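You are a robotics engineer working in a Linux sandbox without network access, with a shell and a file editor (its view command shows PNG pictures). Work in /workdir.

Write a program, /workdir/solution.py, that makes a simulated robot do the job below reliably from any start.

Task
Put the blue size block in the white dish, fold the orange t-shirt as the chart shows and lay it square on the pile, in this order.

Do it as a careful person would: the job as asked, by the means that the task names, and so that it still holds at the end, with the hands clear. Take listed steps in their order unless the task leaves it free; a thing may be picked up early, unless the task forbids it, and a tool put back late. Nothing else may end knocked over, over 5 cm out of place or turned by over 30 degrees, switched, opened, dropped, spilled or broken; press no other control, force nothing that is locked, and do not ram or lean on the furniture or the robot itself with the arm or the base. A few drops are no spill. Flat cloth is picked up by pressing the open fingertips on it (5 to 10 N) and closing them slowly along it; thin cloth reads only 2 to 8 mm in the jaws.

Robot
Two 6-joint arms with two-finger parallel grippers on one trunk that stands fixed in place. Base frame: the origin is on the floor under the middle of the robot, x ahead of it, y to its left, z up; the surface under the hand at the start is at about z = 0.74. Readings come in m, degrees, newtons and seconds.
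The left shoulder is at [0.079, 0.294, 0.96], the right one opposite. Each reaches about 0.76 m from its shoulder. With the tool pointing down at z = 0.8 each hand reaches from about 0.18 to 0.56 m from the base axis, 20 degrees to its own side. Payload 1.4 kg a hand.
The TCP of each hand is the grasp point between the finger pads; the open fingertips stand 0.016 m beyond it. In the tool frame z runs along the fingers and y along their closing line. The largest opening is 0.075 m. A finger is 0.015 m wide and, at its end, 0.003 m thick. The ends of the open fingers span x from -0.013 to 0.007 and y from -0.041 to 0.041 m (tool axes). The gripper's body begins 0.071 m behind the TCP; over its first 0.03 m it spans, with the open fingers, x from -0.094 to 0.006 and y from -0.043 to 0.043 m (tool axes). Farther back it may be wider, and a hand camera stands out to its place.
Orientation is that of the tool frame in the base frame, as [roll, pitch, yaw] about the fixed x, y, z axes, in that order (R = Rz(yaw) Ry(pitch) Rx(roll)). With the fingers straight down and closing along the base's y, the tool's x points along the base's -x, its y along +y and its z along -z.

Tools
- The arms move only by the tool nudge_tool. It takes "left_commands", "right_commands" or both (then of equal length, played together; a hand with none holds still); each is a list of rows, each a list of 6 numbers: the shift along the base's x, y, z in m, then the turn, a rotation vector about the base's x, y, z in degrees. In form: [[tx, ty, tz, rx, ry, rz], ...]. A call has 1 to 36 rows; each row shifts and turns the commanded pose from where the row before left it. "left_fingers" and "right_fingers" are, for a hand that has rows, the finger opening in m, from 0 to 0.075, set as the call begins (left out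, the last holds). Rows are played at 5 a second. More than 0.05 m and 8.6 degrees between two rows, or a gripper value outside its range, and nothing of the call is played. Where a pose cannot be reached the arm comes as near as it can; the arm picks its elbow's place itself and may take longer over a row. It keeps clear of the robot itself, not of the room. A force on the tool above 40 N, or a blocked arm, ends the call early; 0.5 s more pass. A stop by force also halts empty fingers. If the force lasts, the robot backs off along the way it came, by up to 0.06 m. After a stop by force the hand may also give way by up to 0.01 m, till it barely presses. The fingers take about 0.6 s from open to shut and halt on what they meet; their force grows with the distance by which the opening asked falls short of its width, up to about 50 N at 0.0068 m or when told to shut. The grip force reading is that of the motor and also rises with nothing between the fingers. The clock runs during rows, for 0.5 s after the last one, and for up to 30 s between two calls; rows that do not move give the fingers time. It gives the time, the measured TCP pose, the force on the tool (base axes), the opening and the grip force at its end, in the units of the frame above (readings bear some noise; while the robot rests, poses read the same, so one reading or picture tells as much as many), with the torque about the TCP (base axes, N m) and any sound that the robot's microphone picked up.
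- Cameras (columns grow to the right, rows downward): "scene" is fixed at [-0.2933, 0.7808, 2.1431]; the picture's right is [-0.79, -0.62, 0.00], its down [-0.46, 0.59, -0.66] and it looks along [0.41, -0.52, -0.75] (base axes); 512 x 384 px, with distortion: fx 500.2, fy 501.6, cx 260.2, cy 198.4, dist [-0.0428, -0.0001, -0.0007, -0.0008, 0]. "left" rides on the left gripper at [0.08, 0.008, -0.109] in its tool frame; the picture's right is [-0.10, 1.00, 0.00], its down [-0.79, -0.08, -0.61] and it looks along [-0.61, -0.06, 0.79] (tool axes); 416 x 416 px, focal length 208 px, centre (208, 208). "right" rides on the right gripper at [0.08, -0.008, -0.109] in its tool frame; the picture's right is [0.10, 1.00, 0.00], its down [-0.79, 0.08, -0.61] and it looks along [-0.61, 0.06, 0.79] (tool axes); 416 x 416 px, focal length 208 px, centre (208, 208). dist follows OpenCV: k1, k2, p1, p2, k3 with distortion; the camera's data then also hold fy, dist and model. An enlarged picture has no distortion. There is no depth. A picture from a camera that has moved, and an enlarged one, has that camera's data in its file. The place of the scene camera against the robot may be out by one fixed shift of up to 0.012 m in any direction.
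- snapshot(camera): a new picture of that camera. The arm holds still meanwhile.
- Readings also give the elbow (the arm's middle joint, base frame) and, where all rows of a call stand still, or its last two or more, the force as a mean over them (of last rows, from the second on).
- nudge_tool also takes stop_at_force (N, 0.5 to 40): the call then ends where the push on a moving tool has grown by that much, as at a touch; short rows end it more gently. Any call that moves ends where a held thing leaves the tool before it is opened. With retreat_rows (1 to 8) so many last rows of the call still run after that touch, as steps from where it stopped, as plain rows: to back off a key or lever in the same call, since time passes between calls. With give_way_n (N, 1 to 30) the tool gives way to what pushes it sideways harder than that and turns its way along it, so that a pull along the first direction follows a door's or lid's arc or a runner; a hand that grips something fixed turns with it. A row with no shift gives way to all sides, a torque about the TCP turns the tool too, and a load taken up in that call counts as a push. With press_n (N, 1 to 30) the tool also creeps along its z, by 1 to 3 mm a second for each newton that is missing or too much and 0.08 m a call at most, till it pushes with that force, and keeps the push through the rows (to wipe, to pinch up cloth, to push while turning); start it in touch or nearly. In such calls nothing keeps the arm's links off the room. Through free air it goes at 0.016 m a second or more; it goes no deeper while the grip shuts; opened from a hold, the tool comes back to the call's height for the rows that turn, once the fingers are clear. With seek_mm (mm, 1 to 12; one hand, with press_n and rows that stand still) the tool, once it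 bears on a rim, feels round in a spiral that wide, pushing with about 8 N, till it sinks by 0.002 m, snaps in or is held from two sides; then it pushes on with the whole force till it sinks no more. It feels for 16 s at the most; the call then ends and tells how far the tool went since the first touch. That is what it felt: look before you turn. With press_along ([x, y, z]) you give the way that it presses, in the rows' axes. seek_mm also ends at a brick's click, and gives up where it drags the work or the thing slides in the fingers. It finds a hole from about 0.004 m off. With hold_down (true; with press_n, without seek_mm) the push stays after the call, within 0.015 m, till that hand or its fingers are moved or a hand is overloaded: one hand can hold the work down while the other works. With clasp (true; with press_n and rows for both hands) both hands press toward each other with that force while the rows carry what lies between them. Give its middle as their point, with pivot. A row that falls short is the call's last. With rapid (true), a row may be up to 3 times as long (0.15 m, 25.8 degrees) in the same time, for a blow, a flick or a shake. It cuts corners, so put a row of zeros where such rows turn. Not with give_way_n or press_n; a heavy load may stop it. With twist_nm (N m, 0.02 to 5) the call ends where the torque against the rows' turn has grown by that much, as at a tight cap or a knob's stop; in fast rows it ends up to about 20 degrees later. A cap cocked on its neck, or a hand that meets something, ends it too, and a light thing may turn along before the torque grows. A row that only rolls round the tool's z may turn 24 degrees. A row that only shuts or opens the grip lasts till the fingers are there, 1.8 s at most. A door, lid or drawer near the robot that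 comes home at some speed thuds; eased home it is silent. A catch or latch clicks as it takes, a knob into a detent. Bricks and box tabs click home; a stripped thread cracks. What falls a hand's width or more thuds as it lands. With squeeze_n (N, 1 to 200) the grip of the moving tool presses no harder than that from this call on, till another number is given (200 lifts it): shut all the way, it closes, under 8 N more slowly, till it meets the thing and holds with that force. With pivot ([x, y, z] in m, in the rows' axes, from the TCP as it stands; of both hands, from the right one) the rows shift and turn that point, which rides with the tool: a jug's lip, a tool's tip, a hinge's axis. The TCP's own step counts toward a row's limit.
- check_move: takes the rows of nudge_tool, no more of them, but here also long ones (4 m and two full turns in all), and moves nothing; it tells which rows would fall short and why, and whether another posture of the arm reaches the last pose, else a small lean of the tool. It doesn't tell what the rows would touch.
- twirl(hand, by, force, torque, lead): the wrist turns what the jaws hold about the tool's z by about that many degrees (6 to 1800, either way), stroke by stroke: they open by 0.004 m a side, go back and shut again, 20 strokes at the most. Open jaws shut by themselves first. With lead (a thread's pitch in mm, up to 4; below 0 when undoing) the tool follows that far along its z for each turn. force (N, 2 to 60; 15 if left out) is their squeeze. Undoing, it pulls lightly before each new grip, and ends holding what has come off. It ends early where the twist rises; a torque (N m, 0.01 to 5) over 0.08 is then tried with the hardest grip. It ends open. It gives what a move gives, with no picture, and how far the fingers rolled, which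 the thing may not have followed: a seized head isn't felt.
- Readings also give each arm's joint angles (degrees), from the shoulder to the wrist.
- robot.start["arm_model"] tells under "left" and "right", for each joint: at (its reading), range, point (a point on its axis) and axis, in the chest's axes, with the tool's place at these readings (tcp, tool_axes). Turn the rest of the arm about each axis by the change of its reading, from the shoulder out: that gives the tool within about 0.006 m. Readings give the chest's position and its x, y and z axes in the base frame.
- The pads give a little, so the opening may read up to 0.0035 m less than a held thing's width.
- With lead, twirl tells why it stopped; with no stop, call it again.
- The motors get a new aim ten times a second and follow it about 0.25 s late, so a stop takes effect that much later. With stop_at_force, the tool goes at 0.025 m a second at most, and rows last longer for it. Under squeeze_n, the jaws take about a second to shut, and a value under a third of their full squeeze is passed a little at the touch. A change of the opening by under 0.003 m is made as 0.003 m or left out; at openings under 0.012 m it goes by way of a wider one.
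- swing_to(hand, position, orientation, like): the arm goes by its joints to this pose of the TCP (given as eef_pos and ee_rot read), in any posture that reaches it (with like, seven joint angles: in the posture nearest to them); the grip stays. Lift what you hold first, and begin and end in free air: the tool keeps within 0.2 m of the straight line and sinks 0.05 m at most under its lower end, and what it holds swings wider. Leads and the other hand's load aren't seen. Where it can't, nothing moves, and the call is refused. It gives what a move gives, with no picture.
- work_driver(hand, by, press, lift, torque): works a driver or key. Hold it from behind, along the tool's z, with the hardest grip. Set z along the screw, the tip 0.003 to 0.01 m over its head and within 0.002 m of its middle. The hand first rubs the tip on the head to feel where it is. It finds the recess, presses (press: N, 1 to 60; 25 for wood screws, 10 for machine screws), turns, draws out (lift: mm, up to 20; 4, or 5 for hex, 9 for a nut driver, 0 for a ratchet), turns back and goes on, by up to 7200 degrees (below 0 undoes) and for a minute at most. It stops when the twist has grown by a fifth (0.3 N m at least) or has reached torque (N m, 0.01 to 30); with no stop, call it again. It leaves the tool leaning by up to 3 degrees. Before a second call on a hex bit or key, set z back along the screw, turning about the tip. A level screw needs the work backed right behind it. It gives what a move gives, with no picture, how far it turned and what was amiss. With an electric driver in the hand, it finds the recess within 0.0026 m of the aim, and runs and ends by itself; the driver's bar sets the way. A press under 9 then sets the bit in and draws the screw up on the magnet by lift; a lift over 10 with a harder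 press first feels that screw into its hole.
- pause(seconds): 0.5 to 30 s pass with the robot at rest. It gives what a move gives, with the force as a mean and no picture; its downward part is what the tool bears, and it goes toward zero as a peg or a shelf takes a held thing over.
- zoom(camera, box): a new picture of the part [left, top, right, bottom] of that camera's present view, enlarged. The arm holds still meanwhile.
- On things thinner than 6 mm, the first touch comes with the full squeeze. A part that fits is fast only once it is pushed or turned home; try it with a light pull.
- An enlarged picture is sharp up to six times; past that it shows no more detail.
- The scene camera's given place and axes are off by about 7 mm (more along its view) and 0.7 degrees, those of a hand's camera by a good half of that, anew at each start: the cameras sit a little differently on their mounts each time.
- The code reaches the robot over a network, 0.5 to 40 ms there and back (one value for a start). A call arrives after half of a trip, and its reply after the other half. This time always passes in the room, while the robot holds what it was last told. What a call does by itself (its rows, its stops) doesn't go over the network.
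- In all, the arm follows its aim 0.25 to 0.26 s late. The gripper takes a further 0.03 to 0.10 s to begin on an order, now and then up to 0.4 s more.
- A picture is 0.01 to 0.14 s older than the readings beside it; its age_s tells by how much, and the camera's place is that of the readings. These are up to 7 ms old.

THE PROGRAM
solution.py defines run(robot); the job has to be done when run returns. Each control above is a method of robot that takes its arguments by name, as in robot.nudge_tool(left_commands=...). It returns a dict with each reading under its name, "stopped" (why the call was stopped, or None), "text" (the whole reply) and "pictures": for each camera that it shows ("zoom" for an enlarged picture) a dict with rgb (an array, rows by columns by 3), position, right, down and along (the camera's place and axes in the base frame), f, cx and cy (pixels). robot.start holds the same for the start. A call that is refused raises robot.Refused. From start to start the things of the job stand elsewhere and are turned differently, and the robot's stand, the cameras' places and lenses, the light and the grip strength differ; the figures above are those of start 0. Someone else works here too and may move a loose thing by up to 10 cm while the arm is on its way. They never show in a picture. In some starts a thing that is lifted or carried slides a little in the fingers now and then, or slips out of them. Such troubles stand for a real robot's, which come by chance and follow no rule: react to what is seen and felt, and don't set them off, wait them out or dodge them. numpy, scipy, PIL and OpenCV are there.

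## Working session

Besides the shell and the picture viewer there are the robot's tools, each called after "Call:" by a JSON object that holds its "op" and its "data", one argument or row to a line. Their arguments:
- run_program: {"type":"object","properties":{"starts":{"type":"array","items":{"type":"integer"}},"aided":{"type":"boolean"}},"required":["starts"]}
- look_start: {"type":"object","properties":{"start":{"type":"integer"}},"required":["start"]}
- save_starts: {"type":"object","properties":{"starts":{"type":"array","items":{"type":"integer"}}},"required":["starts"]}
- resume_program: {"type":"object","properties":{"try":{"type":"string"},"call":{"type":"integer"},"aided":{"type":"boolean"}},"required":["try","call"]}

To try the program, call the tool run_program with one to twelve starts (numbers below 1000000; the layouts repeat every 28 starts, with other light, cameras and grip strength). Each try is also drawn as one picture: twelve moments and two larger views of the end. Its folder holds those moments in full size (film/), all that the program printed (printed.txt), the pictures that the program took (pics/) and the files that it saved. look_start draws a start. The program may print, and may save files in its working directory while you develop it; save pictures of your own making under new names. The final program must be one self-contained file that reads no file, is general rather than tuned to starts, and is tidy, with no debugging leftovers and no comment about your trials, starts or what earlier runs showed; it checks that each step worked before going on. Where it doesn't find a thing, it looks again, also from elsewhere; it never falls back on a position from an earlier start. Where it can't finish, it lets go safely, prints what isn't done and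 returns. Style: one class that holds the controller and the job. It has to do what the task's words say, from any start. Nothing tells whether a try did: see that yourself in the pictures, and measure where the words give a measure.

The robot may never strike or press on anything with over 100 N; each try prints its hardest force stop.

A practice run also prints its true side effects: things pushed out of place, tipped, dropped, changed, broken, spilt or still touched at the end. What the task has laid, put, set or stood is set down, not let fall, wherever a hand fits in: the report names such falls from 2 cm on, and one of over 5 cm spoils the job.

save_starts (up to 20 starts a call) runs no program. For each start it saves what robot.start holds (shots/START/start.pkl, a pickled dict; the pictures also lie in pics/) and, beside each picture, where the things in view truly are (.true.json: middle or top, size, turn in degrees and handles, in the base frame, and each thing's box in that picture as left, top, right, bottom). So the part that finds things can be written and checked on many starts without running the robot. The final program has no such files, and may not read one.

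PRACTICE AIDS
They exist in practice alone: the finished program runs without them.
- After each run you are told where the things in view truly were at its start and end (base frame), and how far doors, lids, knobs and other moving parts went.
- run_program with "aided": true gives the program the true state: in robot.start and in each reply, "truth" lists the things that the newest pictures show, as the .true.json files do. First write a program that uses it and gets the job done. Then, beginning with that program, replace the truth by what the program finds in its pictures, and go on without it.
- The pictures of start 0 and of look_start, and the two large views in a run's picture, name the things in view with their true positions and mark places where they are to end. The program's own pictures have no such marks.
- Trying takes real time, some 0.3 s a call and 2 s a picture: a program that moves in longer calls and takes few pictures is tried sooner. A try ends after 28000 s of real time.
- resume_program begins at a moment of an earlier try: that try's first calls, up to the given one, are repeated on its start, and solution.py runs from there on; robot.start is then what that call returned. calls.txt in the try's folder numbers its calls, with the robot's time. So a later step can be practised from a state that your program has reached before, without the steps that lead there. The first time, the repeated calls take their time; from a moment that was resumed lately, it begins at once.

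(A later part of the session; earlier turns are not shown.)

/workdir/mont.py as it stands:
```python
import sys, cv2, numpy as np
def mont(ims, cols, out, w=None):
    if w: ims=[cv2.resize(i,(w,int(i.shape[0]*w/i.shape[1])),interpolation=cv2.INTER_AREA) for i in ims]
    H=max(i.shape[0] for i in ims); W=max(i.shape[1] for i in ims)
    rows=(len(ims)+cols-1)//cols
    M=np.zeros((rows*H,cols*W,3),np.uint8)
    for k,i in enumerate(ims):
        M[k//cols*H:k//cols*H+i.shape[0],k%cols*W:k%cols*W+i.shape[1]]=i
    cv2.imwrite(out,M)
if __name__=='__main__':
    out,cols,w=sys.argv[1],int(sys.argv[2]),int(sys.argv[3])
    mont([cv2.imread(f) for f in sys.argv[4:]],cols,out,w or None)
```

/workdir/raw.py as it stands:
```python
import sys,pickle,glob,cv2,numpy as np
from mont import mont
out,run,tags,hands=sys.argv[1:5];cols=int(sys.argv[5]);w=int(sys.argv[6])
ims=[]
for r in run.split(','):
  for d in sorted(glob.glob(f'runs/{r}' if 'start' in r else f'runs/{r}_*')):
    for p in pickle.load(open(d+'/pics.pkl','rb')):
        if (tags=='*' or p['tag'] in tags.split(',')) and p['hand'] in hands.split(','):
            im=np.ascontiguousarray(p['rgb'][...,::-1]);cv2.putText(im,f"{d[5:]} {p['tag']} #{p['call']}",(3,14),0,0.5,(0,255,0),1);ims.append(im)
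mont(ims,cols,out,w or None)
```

```bash
cd /workdir; cut -c1-200 runs/019_start2/log.txt | grep -v -E ' (flat|one|strip|packet) \|'; python3 zoomtop.py v/a.png 3 0.001 -0.2,0.2,-0.2,0.2 019_start2:packet:0.012 019_start2:done:0.055 ;python3 raw.py v/b.png 019_start2 lift,turn,lay scene 3 400; python3 mont.py v/c.png 1 0 v/a.png v/b.png
```

```text
#92 t133.0 rt2 hem | l [0.506 0.008 0.862] e[0 2 2] gap38.0 g0 | r [ 0.337 -0.056  0.86 ] e[-3  2  0] gap38.0 g0 
#93 t136.1 rt13 hem | l [0.515 0.008 0.76 ] e[ 9  1 10] gap42.0 g0 | r [0.343 0.009 0.761] e[ 3  7 10] gap41.8 g0 
#94 t137.3 rt23 hem | l [0.516 0.006 0.761] e[10 -1  9] gap2.0 g53 | r [0.343 0.013 0.761] e[ 4 12  9] gap7.5 g53 
#95 t140.2 rt44 hem | l [ 0.515 -0.149  0.922] e[ 0  4 -8] gap2.0 g53 | r [ 0.34  -0.156  0.927] e[-1  3 -3] gap3.2 g53 
    halfup truth [[0.492, -0.156, 0.92], [0.379, -0.168, 0.912], [0.369, 0.144, 0.752], [0.403, 0.134, 0.768], [0.424, 0.222, 0.742]] 0.44
v0 -0.14600000000000002 collar at 0.25015662912535164 truth [0.009 0.232]
#98 t144.3 rt84 half | l [0.506 0.175 0.783] e[2 0 4] gap2.0 g53 | r [0.33  0.168 0.779] e[ 0  0 -1] gap3.2 g53 
#99 t146.3 rt120 half | l [0.504 0.231 0.865] e[ 2  1 -5] gap20.0 g0 | r [0.327 0.226 0.867] e[-2  3 -3] gap20.3 g0 
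    packet truth [[0.474, 0.22, 0.749], [0.386, 0.222, 0.75], [0.371, 0.153, 0.749], [0.407, 0.147, 0.759], [0.429, 0.227, 0.742]] 0.27
band [ 0.422 -0.014] 91.27334339989422 0.20712674838392792 0.2532266581038993
#108 t156.1 rt133 open | l [0.512 0.211 0.827] e[0 2 3] gap46.1 g0 | r [0.323 0.155 0.824] e[-1  1  0] gap46.1 g0 
#109 t158.5 rt157 open | l [0.516 0.21  0.761] e[ 4  1 12] gap46.1 g0 | r [0.328 0.216 0.768] e[ 4 11 18] gap46.1 g0 
#110 t159.5 rt178 open | l [0.515 0.21  0.76 ] e[3 2 7] gap1.2 g53 | r [0.33  0.215 0.768] e[7 9 8] gap3.5 g53 
#111 t163.3 rt235 lift | l [ 0.516 -0.011  1.044] e[ 0  1 -7] gap0.9 g53 | r [ 0.326 -0.014  1.047] e[-2  2 -3] gap3.5 g53 
    lift truth [[0.535, -0.007, 1.0], [0.319, 0.039, 1.021], [0.369, 0.153, 0.749], [0.406, 0.147, 0.762], [0.429, 0.227, 0.742]] 0.29
#113 t167.6 rt285 turn | l [ 0.329 -0.067  1.048] e[ 4 -2 -2] gap0.9 g52 | r [ 0.301 -0.246  1.05 ] e[0 6 0] gap3.5 g52 
    turn truth [[0.315, -0.076, 0.994], [0.261, -0.235, 1.001], [0.272, -0.062, 0.75], [0.304, -0.046, 0.757], [0.296, 0.029, 0.742]] 0.26
#115 t171.6 rt311 lay | l [ 0.533 -0.092  0.818] e[ 0 -1  3] gap0.9 g53 | r [ 0.503 -0.272  0.812] e[-8  5 -3] gap3.5 g53 
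    lay truth [[0.518, -0.099, 0.793], [0.488, -0.283, 0.812], [0.272, -0.066, 0.75], [0.302, -0.047, 0.756], [0.291, 0.026, 0.742]] 0.4
#117 t173.8 rt326 lay | l [ 0.574 -0.095  0.899] e[ 2  1 -6] gap24.9 g0 | r [ 0.549 -0.282  0.904] e[-1  0 -1] gap24.4 g0 
#118 t177.1 rt331 done | l [0.303 0.299 1.039] e[ 3 -2 -1] gap74.8 g0 | r [ 0.421 -0.203  1.04 ] e[0 3 0] gap74.5 g0 
    done truth [[0.515, -0.099, 0.789], [0.508, -0.281, 0.816], [0.272, -0.066, 0.75], [0.302, -0.047, 0.756], [0.291, 0.026, 0.742]] 0.42
```

View /workdir/v/c.png

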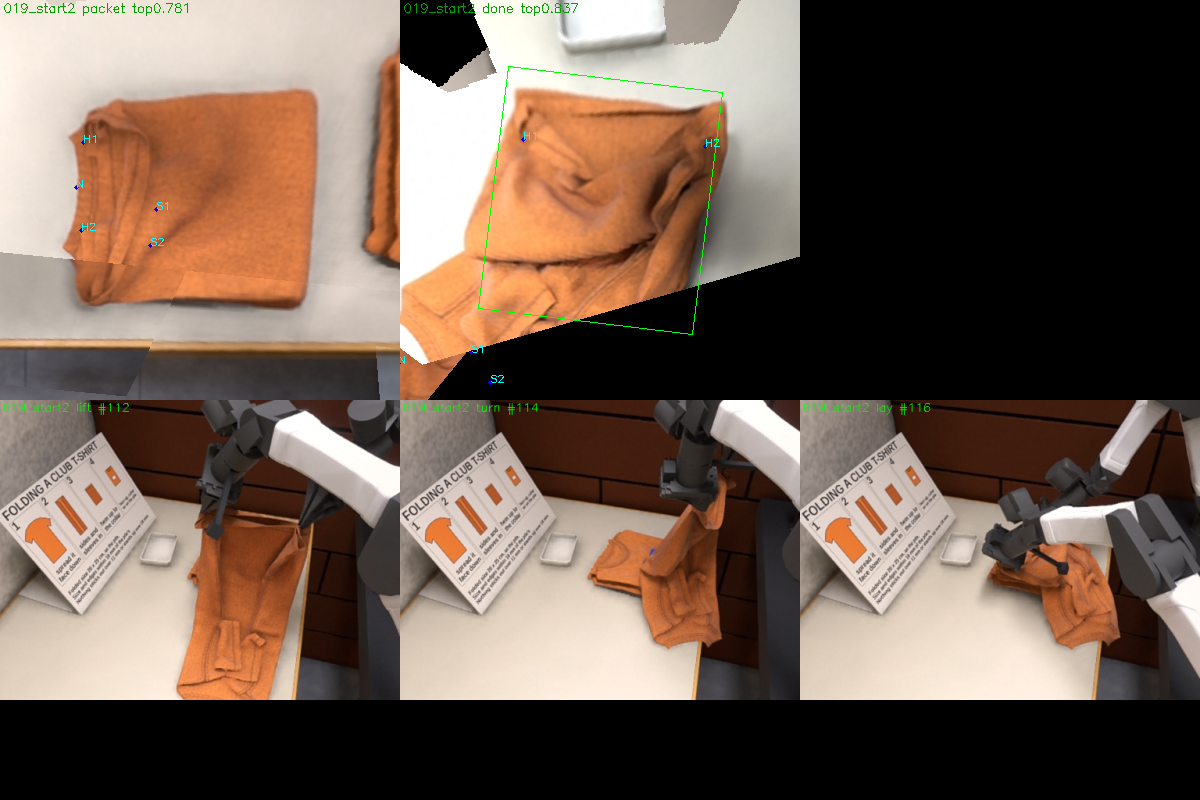

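```bash
cd /workdir && wc -l src/* dev/* && cat src/a_geom.py
```

```text
  241 src/a_geom.py
   91 src/b_see.py
  205 src/c_ctrl.py
  104 dev/base.py
  106 dev/common.py
   55 dev/dev.py
   23 dev/e1.py
   77 dev/e10.py
   71 dev/e11.py
   33 dev/e2.py
   25 dev/e3.py
   60 dev/e4.py
   11 dev/e5.py
   16 dev/e6.py
    3 dev/e7.py
   12 dev/e8.py
   17 dev/e9.py
 1150 total
"""Put the size block in the dish, fold the t-shirt as the chart shows and lay it on the pile."""
import cv2
import numpy as np
from scipy import ndimage
from scipy.optimize import least_squares, minimize
from scipy.spatial.transform import Rotation

HANDS = ("left", "right")
SIDE = {"left": 1, "right": -1}
UP = np.array([0.0, 0.0, 1.0])
TABLE = 0.74                    # height of the table top
TIP = 0.016                     # how far the fingertips stand beyond the TCP
WIDE = 0.075                    # largest opening of the fingers
ROW_SHIFT, ROW_TURN = 0.049, 8.4
ELBOW_ROOM = 0.015              # kept between the two arms

# ---------------------------------------------------------------- the arms

UPPER_ARM, FOREARM, ELBOW_BEND = 0.264, 0.2522, np.radians(13.76)
SHOULDER_OUT, WRIST, HAND, HAND_OFFSET = 0.02, 0.074, 0.1664, 0.0438
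JOINT_RANGE = np.radians([[-148, 173], [-88, 118], [2, 175], [-88, 88], [2, 178], [-118, 118]])
MOST_ROLL = np.radians(111)
HOME = np.radians([0, 25, 90, 65, 90, 0])       # the posture in which the TCP reads true
# The left arm's bulk as balls: the link (in the order of links()), the centre on it and the radius in mm.
BALLS = np.array([(0, 0, 42, 0, 6), (0, 0, -42, 0, 6), (0, -15, 43, -88, 5), (0, -15, -43, -88, 5),
                  (0, -90, 54, -65, 6), (0, -90, -55, -67, 7), (0, -42, 0, -140, 20), (0, 89, 6, -128, 9),
                  (1, 0, 0, 7, 38), (1, -68, -9, 9, 27), (2, -61, 0, 59, 35), (2, 0, -6, 18, 46),
                  (3, -2, -7, -22, 47), (3, 4, 0, -67, 30), (3, -14, -3, -118, 28), (3, -12, 0, -170, 30),
                  (3, -26, -46, -208, 34), (4, -3, -10, -4, 53), (4, 2, -5, -48, 46), (4, 0, 0, -121, 40),
                  (4, 0, 0, -180, 41)], float)
DOWN = np.diag([-1.0, 1.0, -1.0])
# The open gripper as the left hand's camera sees it; the right one is its mirror image.
GRIPPER_OUTLINE = np.array([(46, 288), (98, 230), (145, 176), (165, 178), (172, 270), (260, 266),
                            (254, 170), (274, 166), (312, 206), (367, 240), (400, 295), (352, 350),
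                            (352, 385), (300, 416), (140, 416), (92, 350)])


def unit(v):
    v = np.asarray(v, float)
    return v / (np.linalg.norm(v, axis=-1, keepdims=True) + 1e-12)


def heading(degrees):
    """The level unit vector at this angle from the base's x."""
    return np.array([np.cos(np.radians(degrees)), np.sin(np.radians(degrees))])


def bearing(v):
    return float(np.degrees(np.arctan2(v[1], v[0])))


def wrap(degrees, period=360.0):
    return (degrees + period / 2) % period - period / 2


def at(xy, height):
    """The point this high over the table."""
    return np.array([xy[0], xy[1], TABLE + height])


def turn(vector):
    return Rotation.from_rotvec(vector).as_matrix()


def leaning(toward, degrees):
    """The turn that swings downward fingers out toward a bearing."""
    x, y = heading(toward)
    return turn(np.multiply.outer(np.radians(degrees), [y, -x, 0.0]))


def pointing(yaw, lean=0.0, toward=None):
    """Fingers down, closing across the bearing yaw, then leaned (toward yaw, unless told)."""
    return leaning(yaw if toward is None else toward, lean) @ turn(np.radians(yaw) * UP) @ DOWN


def shoulder(hand):
    return np.array([0.06, 0.3 * SIDE[hand], 0.96])


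def outward(hand, place):
    """The bearing from an arm's shoulder to a place."""
    return bearing(np.asarray(place)[:2] - shoulder(hand)[:2])


def links(hand, q):
    """The origins and axes of tool, outer wrist, inner wrist, forearm and upper arm, for one posture or a stack."""
    side = SIDE[hand]
    q = np.moveaxis(np.asarray(q)[..., None], -2, 0)
    out = np.cos(q[0]) * [1, 0, 0] - side * np.sin(q[0]) * [0, 1, 0]
    across = np.cross(UP, out)

    def link(angle):
        return out * np.sin(angle) + UP * np.cos(angle)

    forearm, pitch = q[1] + q[2] - ELBOW_BEND, q[1] + q[2] + q[3]
    swing, roll = side * (q[4] - np.pi / 2), -side * q[5]
    z = link(pitch) * np.cos(swing) + across * np.sin(swing)
    x0, y0 = link(pitch + np.pi / 2), across * np.cos(swing) - link(pitch) * np.sin(swing)
    x, y = x0 * np.cos(roll) + y0 * np.sin(roll), y0 * np.cos(roll) - x0 * np.sin(roll)
    elbow = shoulder(hand) + SHOULDER_OUT * out + UPPER_ARM * link(q[1])
    inner = elbow + FOREARM * link(forearm)
    outer = inner + WRIST * link(pitch)
    axes = [(x, y, z), (x0, y0, z)] + [(link(angle + np.pi / 2), across, link(angle)) for angle in (pitch, forearm, q[1])]
    return (np.stack([outer + HAND * z + HAND_OFFSET * x, outer, inner, inner, elbow], axis=-2),
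            np.stack([np.stack(three, axis=-1) for three in axes], axis=-3))


def forward_kinematics(hand, q):
    origins, axes = links(hand, q)
    return origins[0], axes[0]


def ball_centres(hand, q):
    origins, axes = links(hand, q)
    link = BALLS[:, 0].astype(int)
    offsets = BALLS[:, 1:4] * [1, SIDE[hand], 1] / 1000
    return origins[..., link, :] + np.einsum("...kij,kj->...ki", axes[..., link, :, :], offsets)


def room_between(left, right):
    """How far the arms are apart, for one posture of the left and a stack of the right."""
    apart = np.linalg.norm(ball_centres("right", right)[..., None, :] - ball_centres("left", left), axis=-1)
    return (apart - (BALLS[:, 4, None] + BALLS[:, 4]) / 1000).min(axis=(-1, -2))


def inverse_kinematics(hand, place, axes):
    """Joint angles for a place and a stack of tool axes, and which of them the arm can stretch to."""
    side, x, z = SIDE[hand], axes[..., 0], axes[..., 2]
    wrist = place - HAND * z - HAND_OFFSET * x - shoulder(hand)
    azimuth = np.arctan2(wrist[..., 1], wrist[..., 0])
    c, s = np.cos(azimuth), np.sin(azimuth)
    pitch = np.arctan2(z[..., 0] * c + z[..., 1] * s, z[..., 2]) % (2 * np.pi)
    radius = np.hypot(wrist[..., 0], wrist[..., 1])
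    out, up = radius - SHOULDER_OUT - WRIST * np.sin(pitch), wrist[..., 2] - WRIST * np.cos(pitch)
    span = np.hypot(out, up)
    elbow = np.arccos(np.clip((span ** 2 - UPPER_ARM ** 2 - FOREARM ** 2) / (2 * UPPER_ARM * FOREARM), -1, 1))
    lift = np.arctan2(out, up) - np.arctan2(FOREARM * np.sin(elbow), UPPER_ARM + FOREARM * np.cos(elbow))
    x0 = np.stack([np.cos(pitch) * c, np.cos(pitch) * s, -np.sin(pitch)], axis=-1)
    roll = np.arctan2((np.cross(x0, x) * z).sum(-1), (x0 * x).sum(-1))
    swing = np.arcsin(np.clip(z[..., 1] * c - z[..., 0] * s, -1, 1))
    q = np.stack([-side * azimuth, lift, elbow + ELBOW_BEND, pitch - lift - elbow - ELBOW_BEND,
                  np.pi / 2 + side * swing, -side * roll], axis=-1)
    return q, (span < UPPER_ARM + FOREARM - 0.012) & (span > 0.1) & (radius > 0.07)


# ---------------------------------------------------------------- the cameras

def camera_axes(picture):
    return np.array([picture["right"], picture["down"], picture["along"]], float)


def project(picture, points):
    """Where points of the base frame show in a hand camera's picture."""
    seen = (np.asarray(points, float) - picture["position"]) @ camera_axes(picture).T
    depth = np.maximum(seen[..., 2:], 1e-3)
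    return picture["f"] * seen[..., :2] / depth + [picture["cx"] - 0.5, picture["cy"] - 0.5]


def sight_lines(picture, pixels):
    """The directions, in the camera's own axes, in which it sees these pixels."""
    flat = (np.asarray(pixels, float) - [picture["cx"] - 0.5, picture["cy"] - 0.5]) / picture["f"]
    return unit(np.concatenate([flat, np.ones_like(flat[..., :1])], axis=-1))


def unproject(picture, pixels, height):
    """The places (x, y), this high over the table, that show at these pixels."""
    rays = sight_lines(picture, pixels) @ camera_axes(picture)
    origin = np.asarray(picture["position"], float)
    return (origin + rays * (TABLE + height - origin[2]) / np.minimum(rays[..., 2:], -1e-3))[..., :2]


def free_view(hand):
    """The part of a hand camera's picture that the open gripper leaves free."""
    mask = np.ones((416, 416), np.uint8)
    cv2.fillPoly(mask, [GRIPPER_OUTLINE.astype(np.int32)], 0)
    return mask if hand == "left" else mask[:, ::-1].copy()


class Grid:
    """A plan of part of the table: rows run toward the robot, columns toward its right."""

    def __init__(self, x, y, step):
        self.corner, self.step = np.array([x[1], y[1]]), step
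        self.shape = (round((x[1] - x[0]) / step), round((y[1] - y[0]) / step))
        self.places = self.corner - step * np.moveaxis(np.indices(self.shape), 0, -1)

    def place(self, pixels):
        return self.corner - self.step * np.asarray(pixels, float)[..., ::-1]

    def pixel(self, places):
        return ((self.corner - np.asarray(places, float)[..., :2]) / self.step)[..., ::-1]

    def warp(self, picture, image, height):
        """An image in the picture's own pixels, as it lies on a level plane this high over the table."""
        points = np.concatenate([self.places, np.full(self.shape + (1,), TABLE + height)], axis=-1)
        return cv2.remap(image, project(picture, points).astype(np.float32), None, cv2.INTER_LINEAR)

    def fill(self, outline):
        mask = np.zeros(self.shape, np.uint8)
        cv2.fillPoly(mask, [np.round(self.pixel(outline) * 16).astype(np.int32)], 1, shift=4)
        return mask > 0

    def read(self, image, places):
        pixels = self.pixel(places)
        return ndimage.map_coordinates(image, [pixels[..., 1], pixels[..., 0]], order=1, mode="nearest")

    def outline(self, mask):
        contours = cv2.findContours(mask.astype(np.uint8), cv2.RETR_EXTERNAL, cv2.CHAIN_APPROX_NONE)[0]
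        return self.place(max(contours, key=cv2.contourArea)[:, 0])


def landmarks(picture):
    """Distinct spots of a picture, described as seen from above: pixels, rough places, descriptors."""
    grid = Grid((0.1, 1.05), (-0.5, 0.8), 0.0016)
    grey = np.log(grid.warp(picture, picture["rgb"], 0.01).astype(np.float32).mean(2) + 12)
    grey = np.clip((grey - cv2.blur(grey, (61, 61))) * 130 + 128, 0, 255).astype(np.uint8)
    free = cv2.erode(grid.warp(picture, free_view(picture["hand"]), 0.01), np.ones((13, 13), np.uint8))
    sift = cv2.SIFT_create(1200, contrastThreshold=0.02)
    spots = list({spot.pt: spot for spot in sift.detect(grey, free)}.values())
    if len(spots) < 3:
        return np.zeros((0, 2)), np.zeros((0, 2)), np.zeros((0, 128))
    for spot in spots:
        spot.angle = 0
    spots, looks = sift.compute(grey, spots)
    places = grid.place([spot.pt for spot in spots])
    pixels = project(picture, np.c_[places, np.full(len(places), TABLE + 0.01)])
    return pixels, places, np.sqrt(looks / (looks.sum(1, keepdims=True) + 1e-9))


def pair_landmarks(first, second):
    """The indices of the landmarks that two pictures have in common."""
    if min(len(first[0]), len(second[0])) < 3:
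        return np.zeros(0, int), np.zeros(0, int)
    alike = first[2] @ second[2].T
    alike[np.linalg.norm(first[1][:, None] - second[1][None], axis=2) > 0.2] = 0
    best = alike.argmax(1)
    runner_up, winner = np.sqrt(2 - 2 * np.minimum(np.sort(alike, 1)[:, -2:], 1)).T
    sure = (winner < 0.75 * runner_up) & (winner < 0.45) & (alike.argmax(0)[best] == np.arange(len(best)))
    return np.nonzero(sure)[0], best[sure]
```

```bash
cd /workdir && cat src/b_see.py src/c_ctrl.py
```

```text
# ---------------------------------------------------------------- what the pictures show

def orangeness(picture):
    """For each pixel, from 0 to 1, how much of it is orange cloth."""
    rgb = cv2.GaussianBlur(picture["rgb"].astype(np.float32), (0, 0), 0.6) + 4
    grey = (free_view(picture["hand"]) > 0) & (rgb.min(2) > 0.6 * rgb.max(2)) & (rgb.max(2) > 70)
    if grey.sum() > 2000:
        rgb = rgb / np.median(rgb[grey] / rgb[grey].mean(1, keepdims=True), axis=0)
    red, green, blue = np.moveaxis(rgb, 2, 0)
    return np.clip(np.minimum((red - green) / (red + green), (red - blue) / (red + blue)) / 0.24, 0, 1).astype(np.float32)


def plan_view(pictures, grid, height, measure=orangeness):
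    """A measure laid out on the grid, each cell from the pictures that see it best; NaN where none does."""
    total, weights = np.zeros(grid.shape), np.zeros(grid.shape)
    for picture in pictures:
        free = cv2.erode(free_view(picture["hand"]), np.ones((5, 5), np.uint8), borderValue=0)
        above = picture["position"][2] - TABLE - height
        distance = np.hypot(np.linalg.norm(grid.places - picture["position"][:2], axis=-1), above)
        weight = (grid.warp(picture, free * 255, height) > 250) * (above / distance ** 3) ** 4
        total += weight * grid.warp(picture, measure(picture), height)
        weights += weight
    return np.where(weights > 0, total / np.maximum(weights, 1e-30), np.nan)


def rectangle(centre, yaw, length, width):
    along, across = heading(yaw) * length / 2, heading(yaw + 90) * width / 2
    return np.asarray(centre)[:2] + np.array([along + across, along - across, -along - across, -along + across])


def largest_patch(mask):
    labels, count = ndimage.label(mask)
    return labels == np.bincount(labels.ravel())[1:].argmax() + 1 if count else mask


class Frame:
    """Places on a garment: u across it, v from its lower end toward the collar, which lies at the bearing yaw."""

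    def __init__(self, origin, yaw):
        self.origin, self.yaw = np.array(origin, float), float(yaw)
        self.axes = np.array([heading(yaw - 90), heading(yaw)])

    def place(self, uv):
        return self.origin + np.asarray(uv, float) @ self.axes

    def uv(self, places):
        return (np.asarray(places, float)[..., :2] - self.origin) @ self.axes.T


# Half of the spread shirt: hem, armpit, cuff, shoulder, neck and collar.
HALF_PATTERN = np.array([(0.168, 0.0), (0.171, 0.28), (0.2, 0.257), (0.255, 0.34), (0.152, 0.437),
                         (0.066, 0.471), (0.056, 0.484), (0.03, 0.475)])
PATTERN = np.r_[HALF_PATTERN, HALF_PATTERN[::-1] * [-1, 1]]
LENGTH = HALF_PATTERN[:, 1].max()


def signed_distance(grid, mask):
    """For each cell, how far it lies outside the mask."""
    return grid.step * (ndimage.distance_transform_edt(~mask) - ndimage.distance_transform_edt(mask))


def fit_pattern(outline, guess):
    """The frame of the spread shirt that has this outline; turned-over edges count little."""
    grid = Grid((-0.4, 0.4), (-0.15, 0.65), 0.002)
    outside = signed_distance(grid, grid.fill(PATTERN))

    def cost(x):
        miss = grid.read(outside, Frame(x[:2] / 100, x[2]).uv(outline)) / 0.005
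        return np.where(miss > 0, np.hypot(miss, 1) - 1, 0.4 * np.log1p(miss ** 2)).mean()

    start = np.r_[guess.origin * 100, guess.yaw]
    x = minimize(cost, start, method="Nelder-Mead", options={"initial_simplex": start + 3 * np.eye(4, 3)}).x
    return Frame(x[:2] / 100, x[2])


def fit_band(places, yaw):
    """The frame, width and length of a folded garment that covers these places, its collar near the bearing yaw."""
    frame = Frame(places.mean(0), yaw)
    for _ in range(3):
        u, v = frame.uv(places).T
        levels = np.linspace(v.min() + 0.03, v.max() - 0.05, 16)
        sides = np.array([(u[near].min(), u[near].max()) for near in np.abs(v - levels[:, None]) < 0.003])
        slope, middle = np.polyfit(levels, sides.mean(1), 1)
        frame = Frame(frame.place([middle, 0]), frame.yaw - np.degrees(np.arctan(slope)))
    u, v = frame.uv(places).T
    end = np.median([v[np.abs(u - across) < 0.003].min() for across in np.linspace(-0.06, 0.06, 9)])
    return Frame(frame.place([0, end]), frame.yaw), np.median(np.diff(sides)), v.max() - end


class Trouble(Exception):
    """A step did not work."""


class ShirtFolder:
    """The controller of both arms, and the job."""

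    def __init__(self, robot):
        self.robot = robot
        self.reading = robot.start
        # For each arm: the offsets of its six joints, and the shift and turn of its camera's mount.
        self.errors = {hand: np.zeros(12) for hand in HANDS}
        self.opening = {hand: WIDE for hand in HANDS}
        self.commanded = {hand: self.read_pose(hand) for hand in HANDS}
        self.aim = dict(self.commanded)

    # ------------------------------------------------------------ read poses and true poses

    def read_pose(self, hand):
        angles = self.reading[hand + "_ee_rot"]
        return (np.array(self.reading[hand + "_eef_pos"], float),
                Rotation.from_euler("xyz", angles, degrees=True).as_matrix())

    def joints(self, hand):
        return np.radians(self.reading[hand + "_joint angles"])[[0, 1, 3, 4, 5, 6]]

    def gap(self, hand):
        return self.reading[hand + "_finger_gap"]

    @staticmethod
    def home_shift(hand, errors):
        return forward_kinematics(hand, HOME)[0] - forward_kinematics(hand, HOME + errors[:6])[0]

    def true_pose(self, hand):
        errors = self.errors[hand]
        place, axes = forward_kinematics(hand, self.joints(hand) + errors[:6])
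        return place + self.home_shift(hand, errors), axes

    def corrected(self, picture, errors=None):
        """The picture, with its camera where the arm's errors truly put it."""
        hand, q, given = picture["hand"], picture["joints"], picture["given"]
        errors = self.errors[hand] if errors is None else errors
        read_place, read_axes = forward_kinematics(hand, q)
        place, axes = forward_kinematics(hand, q + errors[:6])
        mount = read_axes.T @ (np.asarray(given["position"]) - read_place) + errors[6:9]
        right, down, along = (axes @ turn(errors[9:]) @ read_axes.T @ camera_axes(given).T).T
        return dict(picture, position=place + self.home_shift(hand, errors) + axes @ mount,
                    right=right, down=down, along=along)

    # ------------------------------------------------------------ moving

    def postures(self, hand, place, axes):
        """The joint readings that truly put the tool there, and which of them the arm can take."""
        errors = self.errors[hand]
        q, possible = inverse_kinematics(hand, place - self.home_shift(hand, errors), axes)
        q = q - errors[:6]
        margin = np.radians(3)
        return q, possible & np.all((q > JOINT_RANGE[:, 0] + margin) & (q < JOINT_RANGE[:, 1] - margin), axis=-1)

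    def least_lean(self, hand, place, axes, toward, left=None):
        """How far the tool has to lean toward a bearing to get to a place; None if that doesn't help.

        Given the commanded pose of the left hand, the right one also leans out of that arm's way."""
        leans = np.arange(0.0, 100.0)
        q, possible = self.postures(hand, place, leaning(toward, leans) @ axes)
        if not possible.any():
            return None
        if left is not None:
            room = np.minimum(room_between(inverse_kinematics("left", *left)[0], q[possible]), ELBOW_ROOM)
            return leans[possible][room.argmax()]
        return leans[possible.argmax()]

    def command_for(self, hand, place, axes, left=None):
        """The pose to command for a true pose, rolled back, leaned outward and drawn in as the reach demands."""
        centre = shoulder(hand) + 0.35 * np.r_[heading(outward(hand, place)), 0]
        for _ in range(60):
            for _ in range(2):
                roll = self.postures(hand, place, axes)[0][5]
                axes = axes @ turn(SIDE[hand] * (roll - np.clip(roll, -MOST_ROLL, MOST_ROLL)) * UP)
            lean = self.least_lean(hand, place, axes, outward(hand, place), left)
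            if lean is not None:
                leaned = leaning(outward(hand, place), lean) @ axes
                return forward_kinematics(hand, self.postures(hand, place, leaned)[0])
            place = place + 0.005 * unit(centre - place)
        raise Trouble(f"the {hand} arm cannot reach {np.round(place, 2)}")

    def commands_for(self, aims):
        left = self.command_for("left", *aims["left"])
        return {"left": left, "right": self.command_for("right", *aims["right"], left)}

    @staticmethod
    def between(start, end, share):
        swing = Rotation.from_matrix(end[1] @ start[1].T).as_rotvec()
        return start[0] + share * (end[0] - start[0]), turn(share * swing) @ start[1]

    @staticmethod
    def step(start, end):
        return np.r_[end[0] - start[0], Rotation.from_matrix(end[1] @ start[1].T).as_rotvec(degrees=True)]

    def plan(self, legs):
        """The commanded poses, row by row, for legs of the form ({hand: (place, axes)}, speed)."""
        poses = [dict(self.commanded)]

        def rows_needed(starts, ends, shift):
            steps = np.array([self.step(starts[hand], ends[hand]) for hand in HANDS]).reshape(2, 2, 3)
            return max(1, int(np.ceil((np.linalg.norm(steps, axis=2) / [shift, ROW_TURN]).max() - 1e-6)))

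        def part_way(starts, ends, share):
            return {hand: self.between(starts[hand], ends[hand], share) for hand in HANDS}

        for goals, speed in legs:
            starts = dict(self.aim)
            self.aim.update({hand: (np.array(place, float), axes) for hand, (place, axes) in goals.items()})
            count = rows_needed(starts, self.aim, min(speed / 5, ROW_SHIFT))
            for k in range(1, count + 1):
                last, pose = poses[-1], self.commands_for(part_way(starts, self.aim, k / count))
                parts = rows_needed(last, pose, ROW_SHIFT)
                poses += [part_way(last, pose, j / parts) for j in range(1, parts + 1)]
        return poses

    def move(self, *legs, fingers=None, wait=0, rest=0, **options):
        """Play legs, with still rows before (wait) and after (rest); the fingers move as the call begins.

        Returns why the move was stopped, or None."""
        fingers = fingers or {}
        poses = self.plan(legs or [({}, 0.1)])
        poses = poses[:1] * wait + poses + poses[-1:] * rest
        self.opening.update(fingers)
        for first in range(0, len(poses) - 1, 36):
            part = poses[first:first + 37]
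            call = {hand + "_commands": [np.round(self.step(a[hand], b[hand]), 6).tolist()
                                         for a, b in zip(part, part[1:])] for hand in HANDS}
            if first == 0:
                call.update({hand + "_fingers": float(width) for hand, width in fingers.items()})
            self.reading = self.robot.nudge_tool(**call, **options)
            self.commanded = dict(part[-1])
            if self.reading["stopped"] or "out of reach" in self.reading["text"]:
                self.commanded = {hand: self.read_pose(hand) for hand in HANDS}
                self.aim = {hand: self.true_pose(hand) for hand in HANDS}
                return self.reading["stopped"] or "out of reach"
        return None

    # ------------------------------------------------------------ looking

    def snap(self, hand):
        given = self.robot.snapshot(camera=hand)["pictures"][hand]
        return self.corrected(dict(given, hand=hand, joints=self.joints(hand), given=given))

    def look(self, **poses):
        """Take the open hands to these poses, and a picture with each."""
        self.move((poses, 0.25), fingers={hand: WIDE for hand in poses if self.opening[hand] != WIDE}, rest=1)
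        return [self.snap(hand) for hand in poses]

    def survey(self):
        """Pictures of the whole work place, from postures that differ in every joint."""
        stations = [  # x, y, height and yaw of the left hand, then of the right
            ((0.25, 0.20, 0.28, 0), (0.25, -0.20, 0.28, 0)),
            ((0.27, 0.35, 0.36, 0), (0.25, -0.28, 0.36, 15)),
            ((0.42, 0.28, 0.27, -25), (0.42, -0.25, 0.26, 10)),
            ((0.38, 0.38, 0.26, -75), (0.40, -0.15, 0.22, -30)),
            ((0.30, 0.12, 0.28, -60), (0.33, -0.30, 0.24, 60)),
            ((0.36, 0.10, 0.24, 15), (0.25, -0.22, 0.20, 25)),
            ((0.48, 0.30, 0.20, 0), (0.33, -0.08, 0.26, 75)),
            ((0.30, 0.45, 0.28, -10), (0.28, -0.02, 0.30, 35))]
        pictures = []
        for station in stations:
            pictures += self.look(**{hand: (at((x, y), height), pointing(yaw))
                                     for hand, (x, y, height, yaw) in zip(HANDS, station)})
        return pictures

    def calibrate(self, pictures):
        """Find the arms' errors that make the lines of sight to the same spots meet."""
        marks = [landmarks(picture) for picture in pictures]
        index, lines = [[], []], [[], []]
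        for i in range(len(pictures)):
            for j in range(i):
                for k, (n, chosen) in enumerate(zip((i, j), pair_landmarks(marks[i], marks[j]))):
                    index[k] += [n] * len(chosen)
                    lines[k] += list(sight_lines(pictures[n], marks[n][0][chosen]))
        if len(index[0]) < 60:
            return False
        index, lines = np.array(index), np.array(lines)
        spread = np.tile(np.r_[np.radians([0.6, 0.6, 0.6, 3, 2.5, 2.5]), [0.003] * 3, np.radians([0.3] * 3)], 2)

        def misses(x):
            errors = dict(zip(HANDS, (x * spread).reshape(2, 12)))
            cameras = [self.corrected(picture, errors[picture["hand"]]) for picture in pictures]
            origin = np.array([camera["position"] for camera in cameras])
            a, b = np.einsum("kni,knij->knj", lines, np.array([camera_axes(c) for c in cameras])[index])
            base = origin[index[1]] - origin[index[0]]
            scale = np.sqrt((np.cross(a, base) ** 2).sum(1) + (np.cross(b, base) ** 2).sum(1))
            return pictures[0]["f"] * (np.cross(a, b) * base).sum(1) / scale

        x = np.zeros(24)
        for tolerance in (8, 3, 1):
            def residuals(x):
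                miss = misses(x) / tolerance
                return np.r_[0.5 * np.sign(miss) * np.sqrt(np.log1p(miss ** 2)), x]
            x = least_squares(residuals, x, max_nfev=10).x
        if np.median(np.abs(misses(x))) > 1.5:
            return False
        self.errors = dict(zip(HANDS, (x * spread).reshape(2, 12)))
        self.aim = {hand: self.true_pose(hand) for hand in HANDS}
        return True
```

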